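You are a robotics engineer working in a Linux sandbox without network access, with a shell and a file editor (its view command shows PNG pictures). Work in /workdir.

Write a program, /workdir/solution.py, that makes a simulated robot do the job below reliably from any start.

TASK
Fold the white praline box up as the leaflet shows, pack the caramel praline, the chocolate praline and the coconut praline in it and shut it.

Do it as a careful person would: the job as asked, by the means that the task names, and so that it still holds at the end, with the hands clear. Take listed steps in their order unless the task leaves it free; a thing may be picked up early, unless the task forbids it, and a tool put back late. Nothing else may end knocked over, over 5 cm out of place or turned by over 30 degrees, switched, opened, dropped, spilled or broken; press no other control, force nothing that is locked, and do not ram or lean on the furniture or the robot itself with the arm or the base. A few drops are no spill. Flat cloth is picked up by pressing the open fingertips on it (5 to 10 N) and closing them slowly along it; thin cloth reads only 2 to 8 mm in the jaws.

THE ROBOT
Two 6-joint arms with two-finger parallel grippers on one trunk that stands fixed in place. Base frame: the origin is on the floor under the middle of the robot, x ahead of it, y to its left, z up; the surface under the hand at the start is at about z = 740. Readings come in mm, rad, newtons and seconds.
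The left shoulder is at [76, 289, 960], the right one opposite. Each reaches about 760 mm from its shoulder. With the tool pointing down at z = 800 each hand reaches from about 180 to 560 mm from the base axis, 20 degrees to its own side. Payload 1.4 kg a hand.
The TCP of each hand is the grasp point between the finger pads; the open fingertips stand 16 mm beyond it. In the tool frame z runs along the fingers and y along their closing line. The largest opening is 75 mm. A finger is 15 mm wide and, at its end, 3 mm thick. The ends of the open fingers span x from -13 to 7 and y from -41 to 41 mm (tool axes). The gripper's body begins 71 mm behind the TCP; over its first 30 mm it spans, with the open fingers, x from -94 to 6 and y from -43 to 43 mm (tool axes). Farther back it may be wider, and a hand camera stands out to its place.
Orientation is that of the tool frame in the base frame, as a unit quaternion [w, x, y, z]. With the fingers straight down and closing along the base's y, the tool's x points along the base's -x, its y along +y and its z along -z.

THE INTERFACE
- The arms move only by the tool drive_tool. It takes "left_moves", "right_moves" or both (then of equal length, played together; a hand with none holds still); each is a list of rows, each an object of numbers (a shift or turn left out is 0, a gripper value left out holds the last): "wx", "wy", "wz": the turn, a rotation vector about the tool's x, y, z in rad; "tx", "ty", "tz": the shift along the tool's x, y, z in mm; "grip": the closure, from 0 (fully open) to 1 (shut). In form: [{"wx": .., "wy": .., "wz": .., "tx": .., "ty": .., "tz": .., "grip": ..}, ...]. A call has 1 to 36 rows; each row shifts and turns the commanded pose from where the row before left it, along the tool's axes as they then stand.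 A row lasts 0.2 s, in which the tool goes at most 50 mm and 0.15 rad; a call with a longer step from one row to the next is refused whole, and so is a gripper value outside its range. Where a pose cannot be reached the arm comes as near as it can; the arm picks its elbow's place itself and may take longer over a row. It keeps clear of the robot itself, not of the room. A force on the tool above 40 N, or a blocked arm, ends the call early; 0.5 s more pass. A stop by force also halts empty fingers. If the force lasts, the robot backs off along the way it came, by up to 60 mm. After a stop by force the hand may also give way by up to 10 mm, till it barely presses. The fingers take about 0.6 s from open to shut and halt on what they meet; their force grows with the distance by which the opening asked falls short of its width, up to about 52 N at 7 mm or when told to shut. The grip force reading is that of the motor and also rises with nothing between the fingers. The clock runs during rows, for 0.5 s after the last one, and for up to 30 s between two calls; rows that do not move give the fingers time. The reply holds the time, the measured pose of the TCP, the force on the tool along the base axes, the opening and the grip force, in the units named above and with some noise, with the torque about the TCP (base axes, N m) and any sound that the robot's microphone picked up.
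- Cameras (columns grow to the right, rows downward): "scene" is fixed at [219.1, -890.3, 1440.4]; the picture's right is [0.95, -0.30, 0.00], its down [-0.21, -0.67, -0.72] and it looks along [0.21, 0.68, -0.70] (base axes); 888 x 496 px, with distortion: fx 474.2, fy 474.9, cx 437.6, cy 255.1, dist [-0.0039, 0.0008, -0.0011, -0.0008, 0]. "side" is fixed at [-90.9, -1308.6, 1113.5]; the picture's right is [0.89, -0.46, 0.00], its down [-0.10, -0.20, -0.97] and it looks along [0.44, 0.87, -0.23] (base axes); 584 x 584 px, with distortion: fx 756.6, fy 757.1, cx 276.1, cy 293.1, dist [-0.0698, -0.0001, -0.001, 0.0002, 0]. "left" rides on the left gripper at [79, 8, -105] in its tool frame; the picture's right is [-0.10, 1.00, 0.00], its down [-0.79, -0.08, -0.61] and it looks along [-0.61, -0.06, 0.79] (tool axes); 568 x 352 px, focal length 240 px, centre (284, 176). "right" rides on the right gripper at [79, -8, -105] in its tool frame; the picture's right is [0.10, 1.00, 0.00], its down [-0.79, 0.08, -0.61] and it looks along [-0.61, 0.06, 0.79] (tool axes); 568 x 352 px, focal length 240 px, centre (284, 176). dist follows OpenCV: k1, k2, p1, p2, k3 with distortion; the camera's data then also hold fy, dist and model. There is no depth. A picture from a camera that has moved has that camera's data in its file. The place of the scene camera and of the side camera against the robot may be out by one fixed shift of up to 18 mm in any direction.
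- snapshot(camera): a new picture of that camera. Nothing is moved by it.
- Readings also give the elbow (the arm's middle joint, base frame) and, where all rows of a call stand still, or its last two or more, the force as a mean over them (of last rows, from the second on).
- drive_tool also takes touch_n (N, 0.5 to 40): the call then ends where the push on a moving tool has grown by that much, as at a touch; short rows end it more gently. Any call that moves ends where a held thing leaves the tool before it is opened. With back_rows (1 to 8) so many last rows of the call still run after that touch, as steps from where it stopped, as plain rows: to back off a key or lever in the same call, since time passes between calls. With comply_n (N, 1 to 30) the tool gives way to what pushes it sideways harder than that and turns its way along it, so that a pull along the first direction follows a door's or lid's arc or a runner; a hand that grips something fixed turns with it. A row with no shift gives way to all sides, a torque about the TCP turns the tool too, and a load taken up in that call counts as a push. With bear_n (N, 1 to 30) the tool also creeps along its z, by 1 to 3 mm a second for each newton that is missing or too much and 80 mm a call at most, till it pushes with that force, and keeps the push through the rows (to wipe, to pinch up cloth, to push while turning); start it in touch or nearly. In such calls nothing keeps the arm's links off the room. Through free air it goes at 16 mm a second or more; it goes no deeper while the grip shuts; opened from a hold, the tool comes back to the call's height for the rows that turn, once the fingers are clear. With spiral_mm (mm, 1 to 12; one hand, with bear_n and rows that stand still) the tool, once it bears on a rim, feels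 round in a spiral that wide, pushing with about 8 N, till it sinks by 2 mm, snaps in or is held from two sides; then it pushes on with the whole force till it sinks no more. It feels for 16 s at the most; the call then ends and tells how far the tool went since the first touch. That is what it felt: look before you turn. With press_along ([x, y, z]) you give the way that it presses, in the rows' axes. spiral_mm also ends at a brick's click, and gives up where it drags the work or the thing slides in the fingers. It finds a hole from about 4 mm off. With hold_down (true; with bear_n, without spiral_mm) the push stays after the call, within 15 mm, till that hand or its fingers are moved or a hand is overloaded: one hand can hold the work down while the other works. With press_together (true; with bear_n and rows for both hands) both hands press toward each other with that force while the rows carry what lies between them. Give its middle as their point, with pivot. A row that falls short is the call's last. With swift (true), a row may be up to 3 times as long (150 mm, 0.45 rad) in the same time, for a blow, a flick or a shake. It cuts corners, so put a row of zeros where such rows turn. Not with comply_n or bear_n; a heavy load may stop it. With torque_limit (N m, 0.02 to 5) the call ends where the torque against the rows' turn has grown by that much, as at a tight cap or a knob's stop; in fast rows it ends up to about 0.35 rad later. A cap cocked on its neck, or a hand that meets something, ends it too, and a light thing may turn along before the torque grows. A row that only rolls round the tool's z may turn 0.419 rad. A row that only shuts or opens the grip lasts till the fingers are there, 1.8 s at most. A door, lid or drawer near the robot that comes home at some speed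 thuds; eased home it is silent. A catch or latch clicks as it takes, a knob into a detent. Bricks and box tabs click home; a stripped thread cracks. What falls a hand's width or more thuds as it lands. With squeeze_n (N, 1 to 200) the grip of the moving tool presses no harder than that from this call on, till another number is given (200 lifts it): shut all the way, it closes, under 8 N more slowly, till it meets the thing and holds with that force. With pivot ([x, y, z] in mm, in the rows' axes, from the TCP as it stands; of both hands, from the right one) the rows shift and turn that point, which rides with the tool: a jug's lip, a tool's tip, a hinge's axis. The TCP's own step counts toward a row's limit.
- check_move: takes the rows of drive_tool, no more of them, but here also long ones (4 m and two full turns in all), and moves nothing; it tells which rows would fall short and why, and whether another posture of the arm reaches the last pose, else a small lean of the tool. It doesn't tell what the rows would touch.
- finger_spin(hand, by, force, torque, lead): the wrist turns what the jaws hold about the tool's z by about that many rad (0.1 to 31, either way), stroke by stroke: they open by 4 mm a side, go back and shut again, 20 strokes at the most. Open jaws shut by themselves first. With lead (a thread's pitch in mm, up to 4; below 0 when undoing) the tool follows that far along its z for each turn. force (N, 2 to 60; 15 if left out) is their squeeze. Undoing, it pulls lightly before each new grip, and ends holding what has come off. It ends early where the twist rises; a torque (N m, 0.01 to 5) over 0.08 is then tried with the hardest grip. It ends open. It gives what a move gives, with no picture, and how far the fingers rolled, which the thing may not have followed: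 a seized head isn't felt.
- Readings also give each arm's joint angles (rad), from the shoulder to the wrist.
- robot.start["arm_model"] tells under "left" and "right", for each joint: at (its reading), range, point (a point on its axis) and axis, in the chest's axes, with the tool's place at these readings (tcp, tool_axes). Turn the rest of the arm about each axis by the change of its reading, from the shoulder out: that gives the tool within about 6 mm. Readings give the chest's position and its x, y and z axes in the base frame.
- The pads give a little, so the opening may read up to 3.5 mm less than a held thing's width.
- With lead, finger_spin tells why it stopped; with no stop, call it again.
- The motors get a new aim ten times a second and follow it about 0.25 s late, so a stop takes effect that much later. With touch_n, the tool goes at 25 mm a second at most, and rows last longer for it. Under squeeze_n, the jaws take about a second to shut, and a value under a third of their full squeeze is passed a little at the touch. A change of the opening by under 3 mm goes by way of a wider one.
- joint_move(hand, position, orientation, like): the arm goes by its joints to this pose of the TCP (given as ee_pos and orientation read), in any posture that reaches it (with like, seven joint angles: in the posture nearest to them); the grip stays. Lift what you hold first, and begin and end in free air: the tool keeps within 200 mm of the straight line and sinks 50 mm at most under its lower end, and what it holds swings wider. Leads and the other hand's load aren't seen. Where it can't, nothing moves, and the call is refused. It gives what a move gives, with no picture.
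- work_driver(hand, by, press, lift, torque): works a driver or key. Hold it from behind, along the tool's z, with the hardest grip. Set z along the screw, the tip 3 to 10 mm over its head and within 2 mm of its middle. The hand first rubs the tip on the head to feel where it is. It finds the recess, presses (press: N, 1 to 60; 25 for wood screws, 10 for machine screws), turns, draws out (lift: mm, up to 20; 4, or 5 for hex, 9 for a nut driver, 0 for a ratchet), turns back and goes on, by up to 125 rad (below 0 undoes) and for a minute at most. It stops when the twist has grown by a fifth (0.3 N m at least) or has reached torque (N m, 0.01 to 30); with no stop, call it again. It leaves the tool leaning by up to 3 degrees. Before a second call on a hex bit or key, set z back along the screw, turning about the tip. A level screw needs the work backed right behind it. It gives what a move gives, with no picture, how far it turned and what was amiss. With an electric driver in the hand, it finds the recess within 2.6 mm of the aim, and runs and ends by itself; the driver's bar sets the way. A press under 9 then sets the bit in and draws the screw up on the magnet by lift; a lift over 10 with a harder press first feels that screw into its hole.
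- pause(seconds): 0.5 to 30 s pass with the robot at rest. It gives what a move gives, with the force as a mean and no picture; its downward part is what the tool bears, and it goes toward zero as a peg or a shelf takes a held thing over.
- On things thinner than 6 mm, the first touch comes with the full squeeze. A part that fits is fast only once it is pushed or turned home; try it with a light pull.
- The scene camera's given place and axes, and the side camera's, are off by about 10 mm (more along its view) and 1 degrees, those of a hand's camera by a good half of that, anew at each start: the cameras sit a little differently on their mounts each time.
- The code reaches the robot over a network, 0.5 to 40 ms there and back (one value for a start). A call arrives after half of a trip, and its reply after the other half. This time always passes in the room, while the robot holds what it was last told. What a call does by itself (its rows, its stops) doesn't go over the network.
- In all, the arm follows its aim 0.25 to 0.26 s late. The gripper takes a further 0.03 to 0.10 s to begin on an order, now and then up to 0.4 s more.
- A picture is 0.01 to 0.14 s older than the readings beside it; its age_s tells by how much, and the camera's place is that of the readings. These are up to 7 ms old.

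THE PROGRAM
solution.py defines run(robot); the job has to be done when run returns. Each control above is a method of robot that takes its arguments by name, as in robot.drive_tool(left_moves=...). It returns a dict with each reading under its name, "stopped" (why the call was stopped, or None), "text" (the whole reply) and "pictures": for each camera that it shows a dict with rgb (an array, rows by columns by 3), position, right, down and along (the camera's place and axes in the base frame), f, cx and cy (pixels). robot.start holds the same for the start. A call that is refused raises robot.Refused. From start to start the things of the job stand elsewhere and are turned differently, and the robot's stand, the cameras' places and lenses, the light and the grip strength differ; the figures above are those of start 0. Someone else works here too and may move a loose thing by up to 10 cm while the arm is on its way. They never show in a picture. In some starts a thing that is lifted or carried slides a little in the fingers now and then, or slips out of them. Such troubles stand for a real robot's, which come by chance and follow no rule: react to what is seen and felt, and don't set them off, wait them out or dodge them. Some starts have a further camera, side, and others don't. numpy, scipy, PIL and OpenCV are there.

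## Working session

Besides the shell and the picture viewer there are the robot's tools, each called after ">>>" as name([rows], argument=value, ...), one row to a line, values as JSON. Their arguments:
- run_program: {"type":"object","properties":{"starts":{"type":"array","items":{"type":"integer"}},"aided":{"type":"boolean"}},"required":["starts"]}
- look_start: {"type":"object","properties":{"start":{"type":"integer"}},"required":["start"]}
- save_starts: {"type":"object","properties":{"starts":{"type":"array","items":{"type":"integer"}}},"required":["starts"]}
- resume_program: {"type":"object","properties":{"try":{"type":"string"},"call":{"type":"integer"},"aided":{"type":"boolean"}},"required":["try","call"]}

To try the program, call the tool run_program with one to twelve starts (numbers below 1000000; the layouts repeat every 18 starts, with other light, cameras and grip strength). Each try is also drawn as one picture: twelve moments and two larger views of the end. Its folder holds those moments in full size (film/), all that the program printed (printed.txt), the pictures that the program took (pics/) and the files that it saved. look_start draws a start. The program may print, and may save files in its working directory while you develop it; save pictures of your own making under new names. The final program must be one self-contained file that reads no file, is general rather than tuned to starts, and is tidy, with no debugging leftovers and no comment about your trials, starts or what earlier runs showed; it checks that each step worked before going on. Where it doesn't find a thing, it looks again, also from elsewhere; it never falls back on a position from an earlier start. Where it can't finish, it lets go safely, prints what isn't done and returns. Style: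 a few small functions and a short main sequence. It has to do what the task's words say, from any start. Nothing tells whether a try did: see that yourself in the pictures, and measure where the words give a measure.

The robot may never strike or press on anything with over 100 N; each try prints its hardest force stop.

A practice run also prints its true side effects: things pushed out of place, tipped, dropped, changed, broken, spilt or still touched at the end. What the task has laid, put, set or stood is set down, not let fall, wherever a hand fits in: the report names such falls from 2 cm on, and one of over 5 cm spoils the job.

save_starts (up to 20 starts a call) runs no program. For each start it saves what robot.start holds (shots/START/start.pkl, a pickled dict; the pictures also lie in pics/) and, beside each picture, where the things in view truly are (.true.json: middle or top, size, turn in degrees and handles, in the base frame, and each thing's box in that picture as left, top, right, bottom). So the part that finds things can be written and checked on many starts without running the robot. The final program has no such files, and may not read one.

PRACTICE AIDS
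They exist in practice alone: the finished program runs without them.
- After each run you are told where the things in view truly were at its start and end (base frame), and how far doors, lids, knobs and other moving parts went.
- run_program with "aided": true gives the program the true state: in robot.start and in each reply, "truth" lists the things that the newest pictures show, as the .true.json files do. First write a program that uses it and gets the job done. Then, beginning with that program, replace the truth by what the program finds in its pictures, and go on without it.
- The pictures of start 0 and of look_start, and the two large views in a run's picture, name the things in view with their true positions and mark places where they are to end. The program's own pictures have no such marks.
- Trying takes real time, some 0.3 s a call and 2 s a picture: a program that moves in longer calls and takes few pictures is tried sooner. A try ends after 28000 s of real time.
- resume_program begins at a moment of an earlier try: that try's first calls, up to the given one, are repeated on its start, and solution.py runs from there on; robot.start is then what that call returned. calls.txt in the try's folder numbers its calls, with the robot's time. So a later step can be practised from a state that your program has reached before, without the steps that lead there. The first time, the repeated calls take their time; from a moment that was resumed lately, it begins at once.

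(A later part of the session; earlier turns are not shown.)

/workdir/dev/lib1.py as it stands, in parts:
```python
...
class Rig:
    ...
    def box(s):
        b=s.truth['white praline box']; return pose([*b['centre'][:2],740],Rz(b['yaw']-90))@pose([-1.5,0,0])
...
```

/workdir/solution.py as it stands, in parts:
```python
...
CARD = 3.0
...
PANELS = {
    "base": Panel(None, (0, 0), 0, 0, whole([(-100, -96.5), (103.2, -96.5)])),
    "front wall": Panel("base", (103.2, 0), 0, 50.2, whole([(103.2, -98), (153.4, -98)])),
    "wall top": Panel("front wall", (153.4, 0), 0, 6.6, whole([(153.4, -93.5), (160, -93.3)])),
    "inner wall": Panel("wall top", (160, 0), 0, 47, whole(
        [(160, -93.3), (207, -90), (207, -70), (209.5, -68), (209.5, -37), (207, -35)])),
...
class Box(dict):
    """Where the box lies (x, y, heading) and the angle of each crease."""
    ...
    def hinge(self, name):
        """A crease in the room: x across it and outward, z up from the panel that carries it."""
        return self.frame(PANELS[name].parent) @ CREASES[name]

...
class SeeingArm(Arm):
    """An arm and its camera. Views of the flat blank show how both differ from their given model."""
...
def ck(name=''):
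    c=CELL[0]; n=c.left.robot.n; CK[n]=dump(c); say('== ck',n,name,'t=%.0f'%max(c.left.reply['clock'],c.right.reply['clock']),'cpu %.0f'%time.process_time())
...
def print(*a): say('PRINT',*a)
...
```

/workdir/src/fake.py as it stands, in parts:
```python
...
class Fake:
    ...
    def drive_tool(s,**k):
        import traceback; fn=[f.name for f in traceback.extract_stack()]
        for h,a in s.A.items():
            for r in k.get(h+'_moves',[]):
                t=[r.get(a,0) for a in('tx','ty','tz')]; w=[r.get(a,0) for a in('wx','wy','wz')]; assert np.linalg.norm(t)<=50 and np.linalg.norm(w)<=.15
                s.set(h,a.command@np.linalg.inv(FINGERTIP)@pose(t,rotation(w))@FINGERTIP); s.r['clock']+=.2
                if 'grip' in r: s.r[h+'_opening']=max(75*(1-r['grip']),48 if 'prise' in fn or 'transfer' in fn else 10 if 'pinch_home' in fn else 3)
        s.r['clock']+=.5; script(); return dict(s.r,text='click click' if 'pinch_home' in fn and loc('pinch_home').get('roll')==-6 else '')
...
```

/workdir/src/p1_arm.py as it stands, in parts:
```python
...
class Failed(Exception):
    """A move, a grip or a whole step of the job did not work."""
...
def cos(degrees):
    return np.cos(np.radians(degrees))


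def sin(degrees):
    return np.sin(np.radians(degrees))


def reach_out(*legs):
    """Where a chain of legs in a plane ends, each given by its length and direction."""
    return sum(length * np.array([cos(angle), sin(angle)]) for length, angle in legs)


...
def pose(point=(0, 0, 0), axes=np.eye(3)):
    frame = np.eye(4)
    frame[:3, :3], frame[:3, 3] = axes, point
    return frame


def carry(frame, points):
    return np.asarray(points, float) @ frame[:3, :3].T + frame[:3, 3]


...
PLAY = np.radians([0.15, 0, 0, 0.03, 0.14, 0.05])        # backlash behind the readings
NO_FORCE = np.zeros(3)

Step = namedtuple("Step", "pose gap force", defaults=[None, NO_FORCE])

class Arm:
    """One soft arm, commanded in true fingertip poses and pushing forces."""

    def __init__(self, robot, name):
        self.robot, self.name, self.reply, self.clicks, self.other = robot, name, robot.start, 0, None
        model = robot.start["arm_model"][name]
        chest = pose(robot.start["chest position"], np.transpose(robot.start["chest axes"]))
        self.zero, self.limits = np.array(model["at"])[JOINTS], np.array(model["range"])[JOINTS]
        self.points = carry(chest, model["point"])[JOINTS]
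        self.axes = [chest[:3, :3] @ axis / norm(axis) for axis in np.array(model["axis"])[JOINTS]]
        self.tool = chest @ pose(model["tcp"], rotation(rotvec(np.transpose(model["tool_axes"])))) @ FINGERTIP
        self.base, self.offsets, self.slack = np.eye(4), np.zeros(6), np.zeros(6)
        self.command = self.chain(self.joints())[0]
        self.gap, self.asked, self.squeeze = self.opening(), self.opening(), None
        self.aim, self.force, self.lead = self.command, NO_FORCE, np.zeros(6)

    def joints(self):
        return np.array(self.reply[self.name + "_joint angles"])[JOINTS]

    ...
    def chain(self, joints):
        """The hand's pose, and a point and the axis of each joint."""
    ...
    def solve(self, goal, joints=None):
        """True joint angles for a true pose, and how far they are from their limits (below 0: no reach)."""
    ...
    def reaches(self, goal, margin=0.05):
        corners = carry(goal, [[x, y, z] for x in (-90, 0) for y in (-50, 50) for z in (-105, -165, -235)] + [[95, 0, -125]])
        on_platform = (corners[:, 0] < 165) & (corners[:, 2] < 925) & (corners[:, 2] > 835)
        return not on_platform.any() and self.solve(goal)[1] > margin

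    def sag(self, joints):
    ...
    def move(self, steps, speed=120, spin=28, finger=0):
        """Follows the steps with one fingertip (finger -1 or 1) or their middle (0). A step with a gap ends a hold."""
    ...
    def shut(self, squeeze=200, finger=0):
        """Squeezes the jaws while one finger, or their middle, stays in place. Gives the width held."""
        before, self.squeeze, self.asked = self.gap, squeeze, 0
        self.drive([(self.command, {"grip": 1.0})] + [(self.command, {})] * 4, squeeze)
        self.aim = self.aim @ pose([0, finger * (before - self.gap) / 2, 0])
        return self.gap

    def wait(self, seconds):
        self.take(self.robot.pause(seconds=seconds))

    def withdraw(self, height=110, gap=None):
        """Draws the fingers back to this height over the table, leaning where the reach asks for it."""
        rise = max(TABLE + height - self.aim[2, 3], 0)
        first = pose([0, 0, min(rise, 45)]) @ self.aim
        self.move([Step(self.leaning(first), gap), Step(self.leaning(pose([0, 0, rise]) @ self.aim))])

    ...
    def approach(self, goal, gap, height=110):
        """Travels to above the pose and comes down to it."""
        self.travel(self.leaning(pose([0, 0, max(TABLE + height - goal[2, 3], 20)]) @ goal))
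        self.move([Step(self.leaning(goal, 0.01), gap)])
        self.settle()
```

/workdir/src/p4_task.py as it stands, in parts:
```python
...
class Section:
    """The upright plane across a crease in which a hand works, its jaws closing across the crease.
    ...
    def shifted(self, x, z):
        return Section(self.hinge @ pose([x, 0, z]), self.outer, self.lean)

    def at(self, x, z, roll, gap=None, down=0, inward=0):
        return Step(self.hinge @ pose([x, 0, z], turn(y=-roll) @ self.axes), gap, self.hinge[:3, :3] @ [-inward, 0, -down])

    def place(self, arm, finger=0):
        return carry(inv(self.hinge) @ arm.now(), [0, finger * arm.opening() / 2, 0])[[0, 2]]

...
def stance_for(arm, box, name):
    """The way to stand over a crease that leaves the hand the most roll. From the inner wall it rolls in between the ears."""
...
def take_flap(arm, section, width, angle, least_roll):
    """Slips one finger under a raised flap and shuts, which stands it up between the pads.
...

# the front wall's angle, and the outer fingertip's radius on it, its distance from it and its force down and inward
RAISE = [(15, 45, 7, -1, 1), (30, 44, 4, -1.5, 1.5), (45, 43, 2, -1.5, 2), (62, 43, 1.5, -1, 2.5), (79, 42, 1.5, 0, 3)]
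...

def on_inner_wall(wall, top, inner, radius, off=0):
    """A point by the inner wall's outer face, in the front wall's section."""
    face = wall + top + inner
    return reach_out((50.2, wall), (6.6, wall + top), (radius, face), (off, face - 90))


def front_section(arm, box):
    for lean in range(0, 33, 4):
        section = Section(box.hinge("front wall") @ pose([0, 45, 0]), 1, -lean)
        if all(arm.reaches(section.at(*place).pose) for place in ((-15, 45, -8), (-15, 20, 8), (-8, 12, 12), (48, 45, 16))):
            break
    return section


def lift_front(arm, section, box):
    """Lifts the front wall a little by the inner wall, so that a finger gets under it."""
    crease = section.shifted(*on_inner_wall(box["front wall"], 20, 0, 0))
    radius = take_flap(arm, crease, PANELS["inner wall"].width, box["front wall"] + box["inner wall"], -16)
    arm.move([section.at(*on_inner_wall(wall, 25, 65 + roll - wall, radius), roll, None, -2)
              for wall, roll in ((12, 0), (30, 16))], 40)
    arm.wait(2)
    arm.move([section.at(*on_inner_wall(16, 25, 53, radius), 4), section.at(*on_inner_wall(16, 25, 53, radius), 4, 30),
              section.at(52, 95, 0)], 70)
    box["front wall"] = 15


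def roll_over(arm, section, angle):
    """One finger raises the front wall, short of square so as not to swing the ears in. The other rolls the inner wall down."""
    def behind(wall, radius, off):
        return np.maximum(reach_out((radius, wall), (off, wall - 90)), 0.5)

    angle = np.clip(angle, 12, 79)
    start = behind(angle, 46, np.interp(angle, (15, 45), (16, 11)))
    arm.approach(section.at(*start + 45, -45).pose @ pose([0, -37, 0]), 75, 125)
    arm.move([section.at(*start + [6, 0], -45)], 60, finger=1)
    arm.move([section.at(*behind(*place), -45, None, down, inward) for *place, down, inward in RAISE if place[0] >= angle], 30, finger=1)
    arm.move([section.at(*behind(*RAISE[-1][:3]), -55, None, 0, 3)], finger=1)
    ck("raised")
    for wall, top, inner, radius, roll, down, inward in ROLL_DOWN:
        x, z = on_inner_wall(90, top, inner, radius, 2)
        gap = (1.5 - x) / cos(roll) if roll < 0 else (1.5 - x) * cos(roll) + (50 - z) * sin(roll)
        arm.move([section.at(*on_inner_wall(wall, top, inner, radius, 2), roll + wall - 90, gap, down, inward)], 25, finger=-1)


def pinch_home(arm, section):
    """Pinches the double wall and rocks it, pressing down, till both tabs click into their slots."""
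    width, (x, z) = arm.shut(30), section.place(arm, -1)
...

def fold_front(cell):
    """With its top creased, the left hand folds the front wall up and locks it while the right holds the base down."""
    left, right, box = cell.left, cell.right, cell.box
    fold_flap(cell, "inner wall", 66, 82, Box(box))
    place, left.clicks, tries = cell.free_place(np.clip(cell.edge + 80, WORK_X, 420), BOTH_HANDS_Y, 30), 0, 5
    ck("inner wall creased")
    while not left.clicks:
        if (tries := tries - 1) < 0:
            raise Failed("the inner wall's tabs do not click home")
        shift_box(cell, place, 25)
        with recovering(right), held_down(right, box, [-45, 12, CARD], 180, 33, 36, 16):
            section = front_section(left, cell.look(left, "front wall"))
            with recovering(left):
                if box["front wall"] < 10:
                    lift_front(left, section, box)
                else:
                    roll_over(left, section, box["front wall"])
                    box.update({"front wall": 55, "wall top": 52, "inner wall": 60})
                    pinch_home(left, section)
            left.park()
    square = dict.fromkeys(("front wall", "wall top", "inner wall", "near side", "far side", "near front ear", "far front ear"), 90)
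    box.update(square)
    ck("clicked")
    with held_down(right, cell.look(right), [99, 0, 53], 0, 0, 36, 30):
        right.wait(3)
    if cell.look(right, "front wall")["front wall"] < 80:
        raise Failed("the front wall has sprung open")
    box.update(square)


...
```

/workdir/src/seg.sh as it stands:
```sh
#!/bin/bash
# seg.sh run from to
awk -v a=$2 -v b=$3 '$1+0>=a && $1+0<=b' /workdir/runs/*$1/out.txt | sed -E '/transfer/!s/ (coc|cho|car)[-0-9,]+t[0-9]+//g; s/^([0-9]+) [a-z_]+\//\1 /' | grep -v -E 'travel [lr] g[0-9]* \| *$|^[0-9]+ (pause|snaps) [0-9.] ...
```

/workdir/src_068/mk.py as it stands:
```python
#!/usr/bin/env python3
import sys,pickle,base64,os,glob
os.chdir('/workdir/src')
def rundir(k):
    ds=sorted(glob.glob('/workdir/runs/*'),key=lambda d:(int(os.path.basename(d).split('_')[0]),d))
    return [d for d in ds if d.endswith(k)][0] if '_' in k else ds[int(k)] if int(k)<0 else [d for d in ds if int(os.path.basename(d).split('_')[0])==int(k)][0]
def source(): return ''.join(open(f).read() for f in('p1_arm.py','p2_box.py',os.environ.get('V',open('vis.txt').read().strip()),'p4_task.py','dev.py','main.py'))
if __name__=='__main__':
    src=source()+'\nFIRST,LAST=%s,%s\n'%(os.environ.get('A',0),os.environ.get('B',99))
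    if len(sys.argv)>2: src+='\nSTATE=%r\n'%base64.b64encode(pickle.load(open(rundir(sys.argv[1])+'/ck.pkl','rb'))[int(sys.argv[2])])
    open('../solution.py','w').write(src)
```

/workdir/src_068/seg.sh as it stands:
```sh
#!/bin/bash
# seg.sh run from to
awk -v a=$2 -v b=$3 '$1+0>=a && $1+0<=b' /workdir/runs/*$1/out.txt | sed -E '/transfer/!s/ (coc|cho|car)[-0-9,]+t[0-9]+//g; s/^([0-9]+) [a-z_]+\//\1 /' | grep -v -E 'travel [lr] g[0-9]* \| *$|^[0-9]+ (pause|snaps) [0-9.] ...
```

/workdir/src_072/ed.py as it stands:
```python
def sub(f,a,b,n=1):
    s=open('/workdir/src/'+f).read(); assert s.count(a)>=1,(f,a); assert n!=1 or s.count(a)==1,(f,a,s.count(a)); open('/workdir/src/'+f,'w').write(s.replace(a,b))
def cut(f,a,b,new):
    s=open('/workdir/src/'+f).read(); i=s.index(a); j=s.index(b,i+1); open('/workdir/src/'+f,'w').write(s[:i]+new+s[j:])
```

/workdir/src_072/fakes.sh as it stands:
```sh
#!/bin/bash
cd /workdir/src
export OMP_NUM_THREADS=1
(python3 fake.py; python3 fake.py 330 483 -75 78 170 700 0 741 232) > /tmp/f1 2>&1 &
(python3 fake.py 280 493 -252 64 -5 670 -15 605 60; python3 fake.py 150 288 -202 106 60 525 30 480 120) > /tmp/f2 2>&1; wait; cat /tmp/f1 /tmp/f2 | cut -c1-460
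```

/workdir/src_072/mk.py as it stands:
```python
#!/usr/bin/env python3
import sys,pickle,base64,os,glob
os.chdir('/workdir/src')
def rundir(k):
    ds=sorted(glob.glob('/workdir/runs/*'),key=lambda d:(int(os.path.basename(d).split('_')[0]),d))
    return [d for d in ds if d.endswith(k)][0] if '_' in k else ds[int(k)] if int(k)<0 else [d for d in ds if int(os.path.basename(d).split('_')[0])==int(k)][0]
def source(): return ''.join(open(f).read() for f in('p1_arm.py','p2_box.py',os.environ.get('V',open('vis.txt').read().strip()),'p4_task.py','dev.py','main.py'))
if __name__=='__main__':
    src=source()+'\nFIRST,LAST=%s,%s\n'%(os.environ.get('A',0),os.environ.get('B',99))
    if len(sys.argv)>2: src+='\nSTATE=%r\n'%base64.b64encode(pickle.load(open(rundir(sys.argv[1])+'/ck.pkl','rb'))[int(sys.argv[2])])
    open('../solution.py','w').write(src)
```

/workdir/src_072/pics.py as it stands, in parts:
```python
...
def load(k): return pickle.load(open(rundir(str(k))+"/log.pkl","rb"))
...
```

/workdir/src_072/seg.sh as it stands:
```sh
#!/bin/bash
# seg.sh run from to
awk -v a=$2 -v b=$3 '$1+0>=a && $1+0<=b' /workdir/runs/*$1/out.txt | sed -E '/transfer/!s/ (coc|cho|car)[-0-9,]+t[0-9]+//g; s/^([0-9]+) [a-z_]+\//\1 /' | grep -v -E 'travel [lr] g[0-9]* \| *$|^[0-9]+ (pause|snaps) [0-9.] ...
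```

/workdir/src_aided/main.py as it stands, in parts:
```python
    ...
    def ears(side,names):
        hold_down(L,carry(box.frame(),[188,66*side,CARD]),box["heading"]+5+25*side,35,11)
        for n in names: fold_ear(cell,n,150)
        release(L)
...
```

```bash
cd /workdir/src; cp -r /workdir/src /workdir/src_073; cat > e1.py <<'E'
from ed import *
cut('p4_task.py',"# the front wall's angle, and the outer","def on_inner_wall",'''# the front wall's angle, and the outer fingertip's radius on it, its distance from it and its push
RAISE = [(15, 46, 7, 2.3), (30, 45, 4, 2.9), (45, 44, 2, 3.4), (62, 43, 1.5, 3.6), (77, 42, 1.5, 3.6), (90, 42, 1.5, 3.6)]
# the inner fingertip's place, the hand's roll, the gap, and the changes of the force down and inward
ROLL_DOWN = [(-37, 77, -42, 52, 0, 0), (-37, 57, -21, 41.5, 2, -0.7), (-36, 45, -4, 38, 3, -0.7),
             (-31, 33, 3, 33.5, 0.5, -0.6), (-22, 23, 4, 25, 0.5, -0.5), (-9, 14, 0, 11, 1, -0.3)]


''')
sub('p4_task.py','''def on_inner_wall(wall, top, inner, radius, off=0):
    """A point by the inner wall's outer face, in the front wall's section."""
    face = wall + top + inner
    return reach_out((50.2, wall), (6.6, wall + top), (radius, face), (off, face - 90))


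''','')
cut('p4_task.py',"def front_section","def fold_front",'''def front_section(arm, box):
    for lean in range(0, 33, 4):
        section = Section(box.hinge("front wall") @ pose([0, 45, 0]), 1, -lean)
        if all(arm.reaches(section.at(*place).pose) for place in ((-17, 45, 0), (-8, 30, 12), (36, 50, 24))):
            break
    return section


def lift_front(arm, section, box):
    """Lifts the front wall a little by the inner wall, so that a finger gets under it."""
    def holding(wall, roll, *rest):
        return section.at(*reach_out((56.8, wall), (radius, 90 + roll)), roll, *rest)

    crease = section.shifted(*reach_out((56.8, box["front wall"])))
    radius = take_flap(arm, crease, PANELS["inner wall"].width, box["front wall"] + box["inner wall"], -16)
    arm.move([holding(15, 0, None, -2), holding(38, 24, None, -2)], 40)
    arm.wait(2)
    arm.move([holding(20, 6), holding(20, 6, 30), section.at(50, 95, 0)], 70)
    box["front wall"] = 16


def raise_front(arm, section, angle):
    """The outer finger pushes the front wall up till it stands square. Gives the push that this takes."""
    def behind(wall, radius, off, push=0):
        return section.at(*np.maximum(reach_out((radius, wall), (off, wall - 90)), 0.5), -45, None, -push * cos(wall), push * sin(wall))

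    start = behind(angle, 47, np.interp(angle, (15, 45), (16, 13)))
    arm.approach(start.pose @ pose([0, -37, -64]), 75, 125)
    arm.move([Step(start.pose @ pose([0, 4, -4]))], 60, finger=1)
    arm.move([behind(*place) for place in RAISE if place[0] >= min(angle, 90)], 30, finger=1)
    *square, push = RAISE[-1]
    while (lag := section.place(arm, 1)[0] - 1.5) > 1.5 and push < 7:
        push += min(0.3 + 0.12 * lag, 1.5)
        arm.move([behind(*square, push)], finger=1)
    return push


def roll_down(arm, section, push):
    """The inner finger rolls the inner wall down over the ears. The forces grow wherever the fingertip lags."""
    force = np.array([0, push])
    for x, z, roll, gap, *more in ROLL_DOWN:
        force += more
        for _ in range(4):
            arm.move([section.at(x, z, roll, gap, *force)], 25, finger=-1)
            lag = (section.place(arm, -1) - [x, z])[::-1]
            force = np.clip(force + np.clip(lag * [0.25, 0.08], [-4, -1], [2.5, 1]), [-1, -1], [16, 7])
            if lag.max() < 4.5:
                break
    if not 6 < arm.shut(30) < 22:
        raise Failed("the double wall is not between the fingers")


def pinch_home(arm, section):
    """Rocks the pinched double wall, pressing down, till both tabs click into their slots."""
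    x, z = section.place(arm, -1)
    for roll, newtons in ((0, 14), (4, 14), (7, 14), (10, 18), (3, 22), (-6, 22), (10, 22)):
        arm.move([section.at(x, z - 2, roll, None, newtons)], finger=-1)
        if arm.clicks >= 2:
            break
    arm.move([section.at(x, z - 2, 5, None, 4)], finger=-1)
    arm.move([Step(arm.aim, 40)])
    arm.withdraw(90)


''')
sub('p4_task.py','''                    roll_over(left, section, box["front wall"])
                    box.update({"front wall": 55, "wall top": 52, "inner wall": 60})
''','''                    push, box["front wall"] = raise_front(left, section, box["front wall"]), 52
                    ck("raised")
                    roll_down(left, section, push)
                    box.update({"front wall": 82, "wall top": 52, "inner wall": 68})
''')
sub('p4_task.py','[-45, 12, CARD], 180, 33, 36, 16','[-40, 6, CARD], 180, 33, 30, 17')
sub('p1_arm.py','''        corners = carry(goal, [[x, y, z] for x in (-90, 0) for y in (-50, 50) for z in (-105, -165, -235)] + [[95, 0, -125]])
        on_platform = (corners[:, 0] < 165) & (corners[:, 2] < 925) & (corners[:, 2] > 835)
        return not on_platform.any() and self.solve(goal)[1] > margin
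''','''        joints, room = self.solve(goal)
        x, _, z = carry(self.chain(joints - self.offsets)[0], HAND_CORNERS).T
        return room > margin and not any((x < self.trunk_front) & (z > 835) & (z < 925))
''')
sub('p1_arm.py','NO_FORCE = np.zeros(3)\n','NO_FORCE = np.zeros(3)\nHAND_CORNERS = [*product((-90, 0), (-50, 50), (-105, -165, -235)), (95, 0, -125)]\n')
sub('p1_arm.py',"self.base, self.offsets, self.slack = np.eye(4), np.zeros(6), np.zeros(6)","self.base, self.offsets, self.slack, self.trunk_front = np.eye(4), np.zeros(6), np.zeros(6), 176")
sub('p1_arm.py','''                self.command = self.chain(self.joints())[0]
                if "left the tool" in stop and not''','''                self.command = self.chain(self.joints())[0]
                self.trunk_front += 3 * ("robot's body" in self.reply["text"])
                if "left the tool" in stop and not''')
sub('fake.py',"10 if 'pinch_home' in fn","10 if 'pinch_home' in fn or 'roll_down' in fn")
E
python3 e1.py; ./mk.py; ./fakes.sh; cat > t2.py <<'E'
import pickle,sys,numpy as np
G={}; exec(compile(open('/workdir/solution.py').read(),'solution.py','exec'),G); globals().update(G)
S=pickle.loads(pickle.load(open('/workdir/runs/073_start3/ck.pkl','rb'))[265])
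a=SeeingArm.__new__(SeeingArm); a.__dict__.update(S['arms']['right'])
for tf in(170,173,176,179,182):
    a.trunk_front=tf; s=stance_for(a,Box(S['box']),'near side'); print(tf,s.merit,s.least_roll,s.most_roll,s.section.lean,s.section.outer,s.section.hinge[:3,3].round())
E
python3 t2.py
```

```text
BEND 11 48;BEND 12 48;BEND 10 48;BEND 18 45;BEND 11 7;== ck 632 end t=1017 cpu 11;clearance [(18, ['twist_ear', 'move'], [-94.0, 55.0, -120.0], [100.0, 22.0, -105.0], [[312.0, -6.0, 718.0], [463.0, -78.0, 773.0]]), (53, ['raise_front', 'move'], [0.0, -25.0, 0.0], [-94.0, 11.0, -90.0], [[361.0, -70.0, 824.0], [368.0, -178.0, 713.0]]), (40, ['pinch_home', 'move'], [6.0, -55.0, -90.0], [-94.0, 33.0, -90.0], [[359.0, -37.0, 762.0], [368.0, -178.0, 713.0]]), (4
BEND 11 48;BEND 10 39;BEND 10 48;BEND 17 39;BEND 10 7;== ck 701 end t=1111 cpu 24;clearance [(19, ['twist_ear', 'move'], [-94.0, 55.0, -120.0], [100.0, 22.0, -105.0], [[331.0, -6.0, 717.0], [482.0, -78.0, 773.0]]), (53, ['raise_front', 'move'], [0.0, -25.0, 0.0], [-94.0, 11.0, -90.0], [[371.0, -71.0, 825.0], [377.0, -178.0, 711.0]]), (40, ['pinch_home', 'move'], [-94.0, -55.0, -120.0], [-94.0, -55.0, -90.0], [[351.0, -18.0, 713.0], [377.0, -178.0, 711.0]])
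BEND 11 48;BEND 12 48;BEND 10 48;BEND 17 45;BEND 10 7;== ck 650 end t=1033 cpu 14;clearance [(15, ['twist_ear', 'move'], [-94.0, 55.0, -120.0], [100.0, 22.0, -105.0], [[326.0, -48.0, 713.0], [464.0, -122.0, 772.0]]), (47, ['raise_front', 'move'], [0.0, -25.0, 0.0], [100.0, 0.0, -105.0], [[373.0, -145.0, 833.0], [376.0, -253.0, 701.0]]), (40, ['pinch_home', 'move'], [-14.0, -55.0, -90.0], [100.0, -22.0, -105.0], [[374.0, -107.0, 764.0], [376.0, -253.0, 701.
BEND 10 48;BEND 19 48;BEND 10 48;BEND 17 48;BEND 12 7;== ck 662 end t=1049 cpu 11;clearance [(16, ['twist_ear', 'move'], [-94.0, -55.0, -90.0], [-45.0, 40.0, -45.0], [[404.0, -14.0, 711.0], [340.0, -83.0, 776.0]]), (55, ['raise_front', 'move'], [0.0, -25.0, 0.0], [-94.0, 55.0, -90.0], [[303.0, -70.0, 824.0], [339.0, -180.0, 717.0]]), (38, ['roll_down', 'move'], [6.0, -55.0, -90.0], [-94.0, 55.0, -90.0], [[299.0, -48.0, 777.0], [339.0, -180.0, 717.0]]), (53
```

```bash
cd /workdir/src; cat > e1.py <<'E'
from ed import *
sub('p1_arm.py',"self.base, self.offsets, self.slack, self.trunk_front = np.eye(4), np.zeros(6), np.zeros(6), 176","self.base, self.offsets, self.slack = np.eye(4), np.zeros(6), np.zeros(6)")
sub('p1_arm.py','''pushing forces."""

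''','''pushing forces."""

    trunk_front = 176

''')
E
python3 e1.py; ./mk.py; sed -i 's/globals().update(G)/globals().update(G); del print/' t2.py; python3 t2.py; A=3 B=3 ./mk.py 073_start4 306
```

```text
170 -1.5 -16 45 0 -1 [ 296. -201.  742.]
173 -1.5 -12 45 0 -1 [ 296. -201.  742.]
176 -1.5 -12 45 0 -1 [ 296. -201.  742.]
179 -4.25 -12 42 0 1 [ 295. -176.  742.]
182 -13.5 -8 45 0 -1 [ 296. -201.  742.]
```

>>> resume_program(try="073_start4", call=306, aided=true)

```text
start 4: the program ran to its end; ended at 724 s after 177 calls; force stops 1, the hardest at 40 N; side effects: treat box on the floor; picture: runs/074_start4/film.png
truly, at the start (base frame, mm): white praline box middle [483.0, -75.0, 741.0], turned 168.0 degrees; caramel praline middle [741.0, 232.0, 758.0], turned -86.0 degrees; white praline box inside top [483.0, -76.0, 743.0], turned 168.0 degrees; chocolate praline middle [662.0, 227.0, 758.0], turned -46.0 degrees; coconut praline middle [582.0, 222.0, 758.0], turned -6.0 degrees; white praline box right side middle [364.0, -49.0, 741.0], turned to 0.0 degrees (shut 90.0, open 0.0); white praline box right back ear middle [338.0, -172.0, 741.0], turned to 0.0 degrees (shut 90.0, open 0.0); white praline box right front ear middle [391.0, 76.0, 741.0], turned to -0.0 degrees (shut 90.0, open 0.0); white praline box inner wall middle [522.0, 104.0, 741.0], turned to 0.0 degrees (shut 90.0, open 0.0); white praline box wall top middle [516.0, 77.0, 741.0], turned to -0.0 degrees (shut 90.0, open 0.0); white praline box back wall middle [456.0, -198.0, 741.0], turned to -0.0 degrees (shut 90.0, open 0.0); white praline box front wall middle [510.0, 49.0, 741.0], turned to -0.0 degrees (shut 90.0, open 0.0); white praline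 box right lid wing middle [321.0, -297.0, 741.0], turned to 0.0 degrees (shut 90.0, open 0.0); white praline box lid middle [431.0, -317.0, 741.0], turned to -0.0 degrees (shut 90.0, open 0.0); praline board middle [662.0, 227.0, 745.0], turned 94.0 degrees; white praline box left side middle [602.0, -100.0, 741.0], turned to 0.0 degrees (shut 90.0, open 0.0)
truly, at the end (base frame, mm): white praline box middle [187.0, 307.0, 119.0], turned -32.0 degrees; caramel praline middle [741.0, 232.0, 758.0], turned -86.0 degrees; chocolate praline middle [662.0, 227.0, 758.0], turned -46.0 degrees; coconut praline middle [582.0, 222.0, 758.0], turned -6.0 degrees; praline board middle [662.0, 227.0, 745.0], turned 94.0 degrees; praline box leaflet middle [856.0, -135.0, 873.0], turned -77.0 degrees
truly, parts that move: white praline box right side turns from 90 (shut) to 0 (open) degrees: 0 at the start, 0 to 134.2 on the way, 58.9 at the end; white praline box right back ear turns from 90 (shut) to 0 (open) degrees: 0 at the start, -0.1 to 149.9 on the way, 85.1 at the end; white praline box right front ear turns from 90 (shut) to 0 (open) degrees: -0 at the start, -0.7 to 150 on the way, 106.3 at the end; white praline box inner wall turns from 90 (shut) to 0 (open) degrees: 0 at the start, -0.1 to 135.2 on the way, 65.8 at the end; white praline box wall top turns from 90 (shut) to 0 (open) degrees: -0 at the start, -6.2 to 59.4 on the way, 8.6 at the end; white praline box back wall turns from 90 (shut) to 0 (open) degrees: -0 at the start, -140 to 9.7 on the way, -96.8 at the end; white praline box front wall turns from 90 (shut) to 0 (open) degrees: -0 at the start, -2.2 to 108.2 on the way, 56.5 at the end; white praline box right lid wing turns from 90 (shut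) to 0 (open) degrees: 0 at the start, 0 to 0 on the way, -0 at the end
```

```bash
cd /workdir/src; ./o.py 1; ./seg.sh 074_start4 324 420
```

```text
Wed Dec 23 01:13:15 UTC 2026
074_start4 309:IW77 >400,-130 [309 inner wall creased t=494] 312 324 331:FW3 349:FW14 [354 raised t=557] 393:FW49 396:FW51 [400 raised t=609] 434:FW51 437:FW53 [441 raised t=661] <the left arm: row 1: the force on the tool passed its limit at 40 N > 463:('front wall',) NONE 466:('front wall',) NONE 469:('front wall',) NONE 472:('front wall',) NONE 475:('front wall',) NONE 478:('front wall',) NONE <PRINT RESCUE True -27,-50,-52> <the left hand cannot reach [280. -66. 873.]> <EXC Failed: the inner wall's tabs do not click home ['fold_front:1095']> [483 end t=724]
324 LOOK at 3,-3,-1 sh0.86 0s
326 approach r e 0,4,-4 F -1,4,4 g30 | 
327 held_down r e 2,2,2 F -3,3,21 g30 | 403,-130 FS79
329 travel l e -6,6,2 F 2,3,0 g75 | 
330 pause 0.5 | 403,-129
331 LOOK FW3(0) at 3,-5,-1 sh0.97 1s
333 approach l e 1,1,-2 F 1,-1,2 g16 | 
334 take_flap l e 0,3,-1 F 0,0,3 g16 | 
335 take_flap l e 0,4,-3 F 2,4,8 g2 | WT0 IW80
336 shut l e 0,3,-3 F 0,2,8 g2/59 | 
337 lift_fron l e 2,2,-2 F 7,6,-2 g2/59 | FW30 WT3 IW82
338 pause 2 | 403,-128
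339 lift_fron l e 0,-2,-1 F -4,-5,-2 g30 | 404,-128 FW13 WT1 IW78
341 held_down r e 4,0,5 F -2,-1,3 g30 | 
342 withdraw r e 3,1,1 F 1,-3,-4 g30 | 
344 approach r e 2,1,-1 F -1,-1,2 g30 | 
345 held_down r e 0,3,1 F -3,1,24 g30 | 
347 travel l e -5,6,2 F 3,2,-1 g74 | 
348 pause 0.5 | FF83
349 LOOK FW14(13) at 2,-5,-1 sh0.95 1s
351 approach l e 2,4,-4 F 0,-3,1 g74 | 
352 raise_fro l e 2,1,-1 F 2,1,3 g74 | 
353 raise_fro l e 2,0,-3 F 9,8,3 g75 | FS78 NF88 FF88 FW84
354 raise_fro l e 1,0,-2 F 6,2,2 g75 | 
355 roll_down l e -3,0,1 F 5,4,3 g52 | NF90 FF90 FW90 IW77
356 roll_down l e -3,0,2 F 6,5,4 g42 | NS78 WT2 IW86
357 roll_down l e -4,0,6 F 8,4,8 g38 | NS79 FS79 NF91 FF91 FW91 IW94
358 roll_down l e -4,0,5 F 2,-1,9 g38 | NF90 FF90 FW90 IW95
359 roll_down l e -3,0,5 F 2,0,12 g38 | IW96
360 roll_down l e -2,1,4 F 4,2,12 g38 | WT3
361 roll_down l e -5,0,12 F 5,3,16 g35 | NS80 FS80 WT4 IW101
362 roll_down l e -3,0,11 F 4,3,18 g35 | WT5 IW103
363 roll_down l e -2,0,7 F 3,1,19 g34 | NS81 FS81 WT7 IW105
364 roll_down l e -2,0,6 F -1,-2,18 g34 | NS82 FS82 NF91 FF91 FW91 WT9 IW107
365 roll_down l e -3,0,11 F -1,0,25 g30 | WT12 IW111
366 roll_down l e -3,0,12 F 0,1,23 g28 | NS83 FS83 FW90 WT11 IW113
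367 roll_down l e -2,0,11 F -1,1,23 g28 | IW115
368 roll_down l e -1,-1,10 F -2,0,22 g27 | NS84 FS84 NF90 FF90 IW117
369 roll_down l e -4,0,20 F 3,3,25 g19 | WT15 IW121
370 roll_down l e -3,0,21 F 1,1,24 g17 | NS85 FS85 WT18 IW122
371 roll_down l e -3,0,21 F 0,-1,24 g16 | WT20 IW123
372 roll_down l e -3,0,21 F -1,0,23 g15 | NS86 FS86 IW126
373 shut l e -2,-1,21 F -2,2,23 g14/28 | WT22 IW127
374 pinch_hom l e -2,1,3 F 5,5,12 g14/27 | WT23
375 pinch_hom l e -1,1,2 F 3,2,16 g13/28 | NS87 FS87 WT29 IW126
376 pinch_hom l e -1,1,1 F 6,3,16 g13/28 | WT33
377 pinch_hom l e 0,0,0 F 4,4,18 g13/28 | WT38 IW125
378 pinch_hom l e 3,0,-2 F -5,-4,22 g11/27 | WT45 IW124
379 pinch_hom l e 6,1,-3 F -4,-2,21 g10/30 | WT49 IW123
380 pinch_hom l e 4,1,-4 F 6,3,21 g10/35 | NS88 FS88 FW91 WT58 IW122
381 pinch_hom l e 2,-1,-2 F -4,-4,3 g9/27 | IW121
382 pinch_hom l e 0,-2,-1 F 0,0,0 g40 | NS87 FS87 NF89 FF89 FW87 WT38 IW102
383 withdraw l e 1,0,-2 F 0,-1,-2 g40 | NS77 FS79 NF84 FF84 FW52 WT29 IW78
385 held_down r e 1,1,4 F -1,3,6 g30 | 
386 withdraw r e -1,0,0 F 0,-1,-4 g30 | 
388 approach r e 2,3,-2 F -1,2,2 g30 | 
389 held_down r e 1,2,2 F -3,0,21 g30 | 
391 travel l e -4,4,1 F 3,3,-2 g75 | 
393 LOOK FW49(52) at 3,-3,-1 sh0.81 1s
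396 LOOK FW51(52) at 0,-6,-2 sh0.80 2s
398 approach l e 0,1,-3 F 1,-4,2 g75 | 
399 raise_fro l e 0,-1,-1 F 2,5,0 g75 | 
400 raise_fro l e -2,0,3 F 6,4,3 g75 | NS78 NF111 FF95 FW90 WT23 IW67
401 roll_down l e -3,-1,2 F 5,4,2 g52 | NS79 NF105 FF94 FW91 WT22 IW66
402 roll_down l e -1,0,-2 F 5,4,3 g41 | NF95 FF92 FW90 IW69
403 roll_down l e -2,0,5 F 5,2,6 g39 | NS80 FS80 NF96 FF93 FW91 WT19 IW78
404 roll_down l e -2,0,4 F 3,0,6 g38 | WT20 IW80
405 roll_down l e -3,0,10 F 3,2,11 g34 | NS82 FS81 NF93 FF91 FW90 WT17 IW94
406 roll_down l e -2,0,7 F 5,3,12 g34 | FS82 NF92 WT20 IW97
407 roll_down l e -1,0,4 F 4,2,13 g33 | NS83 NF91 WT23 IW98
408 roll_down l e -1,-2,10 F 2,2,18 g27 | NS84 FS84 FW91 WT25 IW107
409 roll_down l e -1,-2,7 F 2,2,20 g26 | NF92 FF92 WT30 IW108
410 roll_down l e -2,0,11 F -2,-1,2 g25 | 403,-129 NS85 FS85 NF89 FF89 FW89 WT35 IW107 stopped in row 1 (left hand): the held thing left the tool; the commanded pose is now the measured one
411 press_aga r e 1,2,2 F -2,5,20 g30 | IW106
412 roll_down l e -1,-2,-5 F -3,-1,18 g26 | NS86 FS86 NF90 FF90 WT40 IW112
413 roll_down l e 0,-2,-15 F -5,-2,10 g12 | NS88 FS88 FW90 WT55 IW121
414 shut l e 0,-1,-15 F -4,0,12 g9/27 | WT58
415 pinch_hom l e -1,-2,1 F 1,2,20 g9/27 | WT59
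416 pinch_hom l e -2,0,1 F 8,6,18 g9/29 | FB86 IW120
417 pinch_hom l e -2,1,0 F 13,8,18 g10/33 | FW91
418 pinch_hom l e -1,1,0 F 10,6,22 g12/32 | 
419 pinch_hom l e 0,1,-1 F -3,-2,24 g9/27 | FW90
420 pinch_hom l e 1,0,-1 F -8,-5,23 g11/31 | 403,-128 IW119
```

```bash
cd /workdir/src; ./seg.sh 074_start4 421 483; ls ../runs/074_start4/film; echo; ./seg.sh 047_start13 170 190;  ./seg.sh 072_start3 428 446
```

```text
421 pinch_hom l e -3,1,0 F 10,3,24 g13/30 | FW91 WT58
422 pinch_hom l e -4,-1,3 F -7,-8,5 g9/29 | FW90 WT59 IW120
423 pinch_hom l e 10,-1,5 F 3,0,3 g40 | FW91
424 withdraw l e 0,1,-6 F 1,2,-3 g40 | NS78 FS80 NF86 FF84 FW52 WT32 IW77
426 held_down r e 1,0,4 F -1,0,6 g30 | 
427 withdraw r e -4,-1,-4 F -1,1,-4 g30 | 
429 approach r e -2,1,0 F 0,-1,3 g30 | 
430 held_down r e 1,1,2 F -5,3,22 g30 | 
432 travel l e -4,5,1 F 2,3,-1 g75 | 
433 pause 0.5 | FS79
434 LOOK FW51(52) at 3,-3,-1 sh0.82 1s
437 LOOK FW53(52) at 1,-5,-1 sh0.81 1s
439 approach l e 1,-1,-1 F 1,-2,4 g75 | 
440 raise_fro l e -1,-1,0 F 2,3,3 g75 | 
441 raise_fro l e -2,1,3 F 6,4,3 g75 | NS80 FS80 NF110 FF93 FW90 WT26 IW66
442 roll_down l e -3,0,2 F 4,4,2 g52 | NF99 FF94 FW91 IW65
443 roll_down l e -1,0,-3 F 5,4,3 g41 | 404,-128 NS79 NF91 FF90 FW88 IW69
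444 roll_down l e -3,0,3 F 5,4,5 g38 | NS80 NF93 FF92 FW91 WT20 IW82
445 roll_down l e -3,-1,9 F 4,3,8 g34 | NS81 FS81 NF91 FF91 FW90 WT19 IW93
446 roll_down l e -2,0,7 F 6,4,10 g34 | NS82 FS82 NF90 FF90 FW89 WT21 IW95
447 roll_down l e -1,0,6 F 1,0,12 g34 | WT23 IW96
448 roll_down l e 0,0,3 F 2,1,12 g33 | NS83 FS83 WT26 IW98
449 roll_down l e -2,-2,9 F -3,-3,20 g28 | NS84 FS84 NF91 FF91 FW90 WT27 IW105
450 roll_down l e -1,-2,7 F 2,3,19 g26 | NF90 FF90 WT29 IW108
451 roll_down l e -1,-1,-22 F 0,-2,2 g26 | NS87 FS87 WT46 IW114 stopped in row 1 (left hand): the force on the tool passed its limit at 40 N (the readings are from after the stop); the commanded pose is now the measured one
452 let_go l e 2,1,0 F -2,-2,1 g40 | FW89 WT44 IW110
453 withdraw l e 3,0,-22 F 1,2,-8 g46 | 405,-112 h90 t11 NS86 FS86 NF89 FF89 FW85 WT-4 IW122 BW10 LID1
454 travel l g45 | 367,254 t12 NS89 FS89 NB86 FW77 WT-6 IW126 LID0 FG1 TF1
455 held_down r e 7,1,2 F -1,2,5 g30 | t11 NS90 FS90
456 withdraw r e 6,3,-1 F -1,-5,-3 g30 | 366,254
458 approach r e 0,3,-2 F 0,-1,4 g30 | 
459 held_down r e -2,0,0 F -4,2,19 g30 | t12
460 travel l g40 | 466,-41 h94 t9 NS85 FS85 NB85 FW86 WT19 IW108 BW-70 LID-77 the right forearm leant on something, up to 19 N stopped (right hand): the arm was blocked (forearm on something outside); the commanded pose is now the measured one
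461 travel l e 130,-41,0 F 1,-1,1 g75 | t11 NS77 FS80 NF88 FF86 FW74 WT13 IW78 BW-74 LID-75
463 LOOK ('front wall',) NONE 3s
464 travel l g75 | 430,-85 h128 t22 NS71 NF133 FF134 FW100 WT8 IW69 BW-136 LID-38 TF-1 the right forearm leant on something, up to 9 N
465 pause 0.5 | 430,-84 h129 FF135 IW68 the right forearm leant on something, up to 6 N
466 LOOK ('front wall',) NONE 3s
467 travel l g75 | 446,-85 h122 t27 NF124 FF124 FW98 WT7 BW-132 the right forearm leant on something, up to 7 N
469 LOOK ('front wall',) NONE 3s
470 travel l g75 | 437,-79 h129 t24 NF126 IW67 BW-121 the right forearm leant on something, up to 6 N
471 pause 0.5 |  the right forearm leant on something, up to 4 N
472 LOOK ('front wall',) NONE 3s
473 travel l g75 | 458,-108 h113 t36 NS60 NF144 FF148 FW107 WT8 IW64 BW-140 LID-50 the right forearm leant on something, up to 10 N
474 pause 0.5 | NF145 FW108 IW63 the right forearm leant on something, up to 6 N
475 LOOK ('front wall',) NONE 3s
476 travel l g75 | 428,-79 h143 t33 NS59 NF108 FF107 FW89 WT7 IW62 BW-110 LID-48 the right forearm leant on something, up to 6 N
478 LOOK ('front wall',) NONE 3s
479 let_go l e 1,2,-2 F 5,3,-3 g75 | 429,-79 h142 NF106 FF105 FW88 LID-47
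480 withdraw l e 1,2,-2 F 0,-1,0 g75 | 
481 travel l g75 | 215,206 h33 t86 FS64 FF85 FB85 FW56 WT9 IW66 BW-97 LID-64 FG0
482 held_down r e 1,-24,25 F 1,1,-4 g30 | 188,308 h238 t95 heard: thud
483 withdraw r e -7,-22,35 F 1,0,-3 g30 | 
00_0s.png
01_22s.png
02_70s.png
03_96s.png
04_121s.png
05_175s.png
06_220s.png
07_306s.png
08_381s.png
09_481s.png
10_661s.png
11_724s.png

174 follow l e 0,-1,2 F 9,5,3 g35 | WT93 IW47
175 follow l e -2,-2,1 F 6,3,3 g33 | t1 NS90 FS90 NF91 FW89 WT96 IW54
176 follow l e -1,-3,6 F -10,-5,1 g22 | t0 NS89 FW90 WT92 IW69
177 follow l e -1,-4,8 F -11,-8,2 g11 | NF90 WT70 IW105
178 shut l e -1,-4,8 F -8,-5,2 g9/33 | IW110
180 pinch_hom l e -1,0,0 F -2,-1,11 g9/32 | 
181 pinch_hom l e -1,0,-2 F 10,5,15 g9/34 | WT74 IW106
182 pinch_hom l e -1,0,-2 F 8,4,14 g10/33 | WT80 IW101 heard: click, click
183 pinch_hom l e 0,1,-5 F -3,-3,27 g10/26 | 
186 pinch_hom l e -1,-1,0 F 8,6,2 g10/26 | 
187 pinch_hom l e -1,-1,2 F 7,6,0 g40 | WT79 IW100
188 withdraw l e 0,0,-2 F 5,4,-1 g40 | 
428 pinch_hom l e -1,-1,5 F -4,-4,5 g0/44 | FF114 FW91 WT75
429 pinch_hom l e 11,4,9 F -7,-8,4 g40 | NF113 IW10
430 withdraw l e 2,-3,-1 F -4,-4,-2 g40 | FS80 NF103 FF103 FW64 WT76 IW8
432 travel l e 2,1,4 F 0,1,-1 g75 | 
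434 LOOK FW60(64) IW48(8) at 11,-1,-1 sh0.76 7s
437 LOOK FW62(64) IW56(8) at 14,1,0 sh0.72 3s
439 approach l e 1,2,-6 F 1,0,3 g55 | NS85
440 roll_over l e -2,2,0 F 2,-1,2 g55 | FF114 FW91 WT69 IW6
441 follow l e 0,1,14 F 8,4,10 g51 | NS86 FS85 FF116 IW20
442 follow l e 1,1,25 F 11,5,10 g39 | FS90 NF101 WT58 IW46
443 follow l e -2,0,31 F 10,7,11 g36 | FS92 NF99 FF113 WT54 IW57
444 follow l e -1,-2,36 F -4,-4,10 g27 | NF98 FF110 WT46 IW71
445 follow l e 2,0,36 F -2,-4,11 g13 | NS87 FS87 NF90 FF90 FW90 WT30 IW125
446 shut l e 2,1,36 F -2,-3,11 g12/29 | WT36 IW124
```

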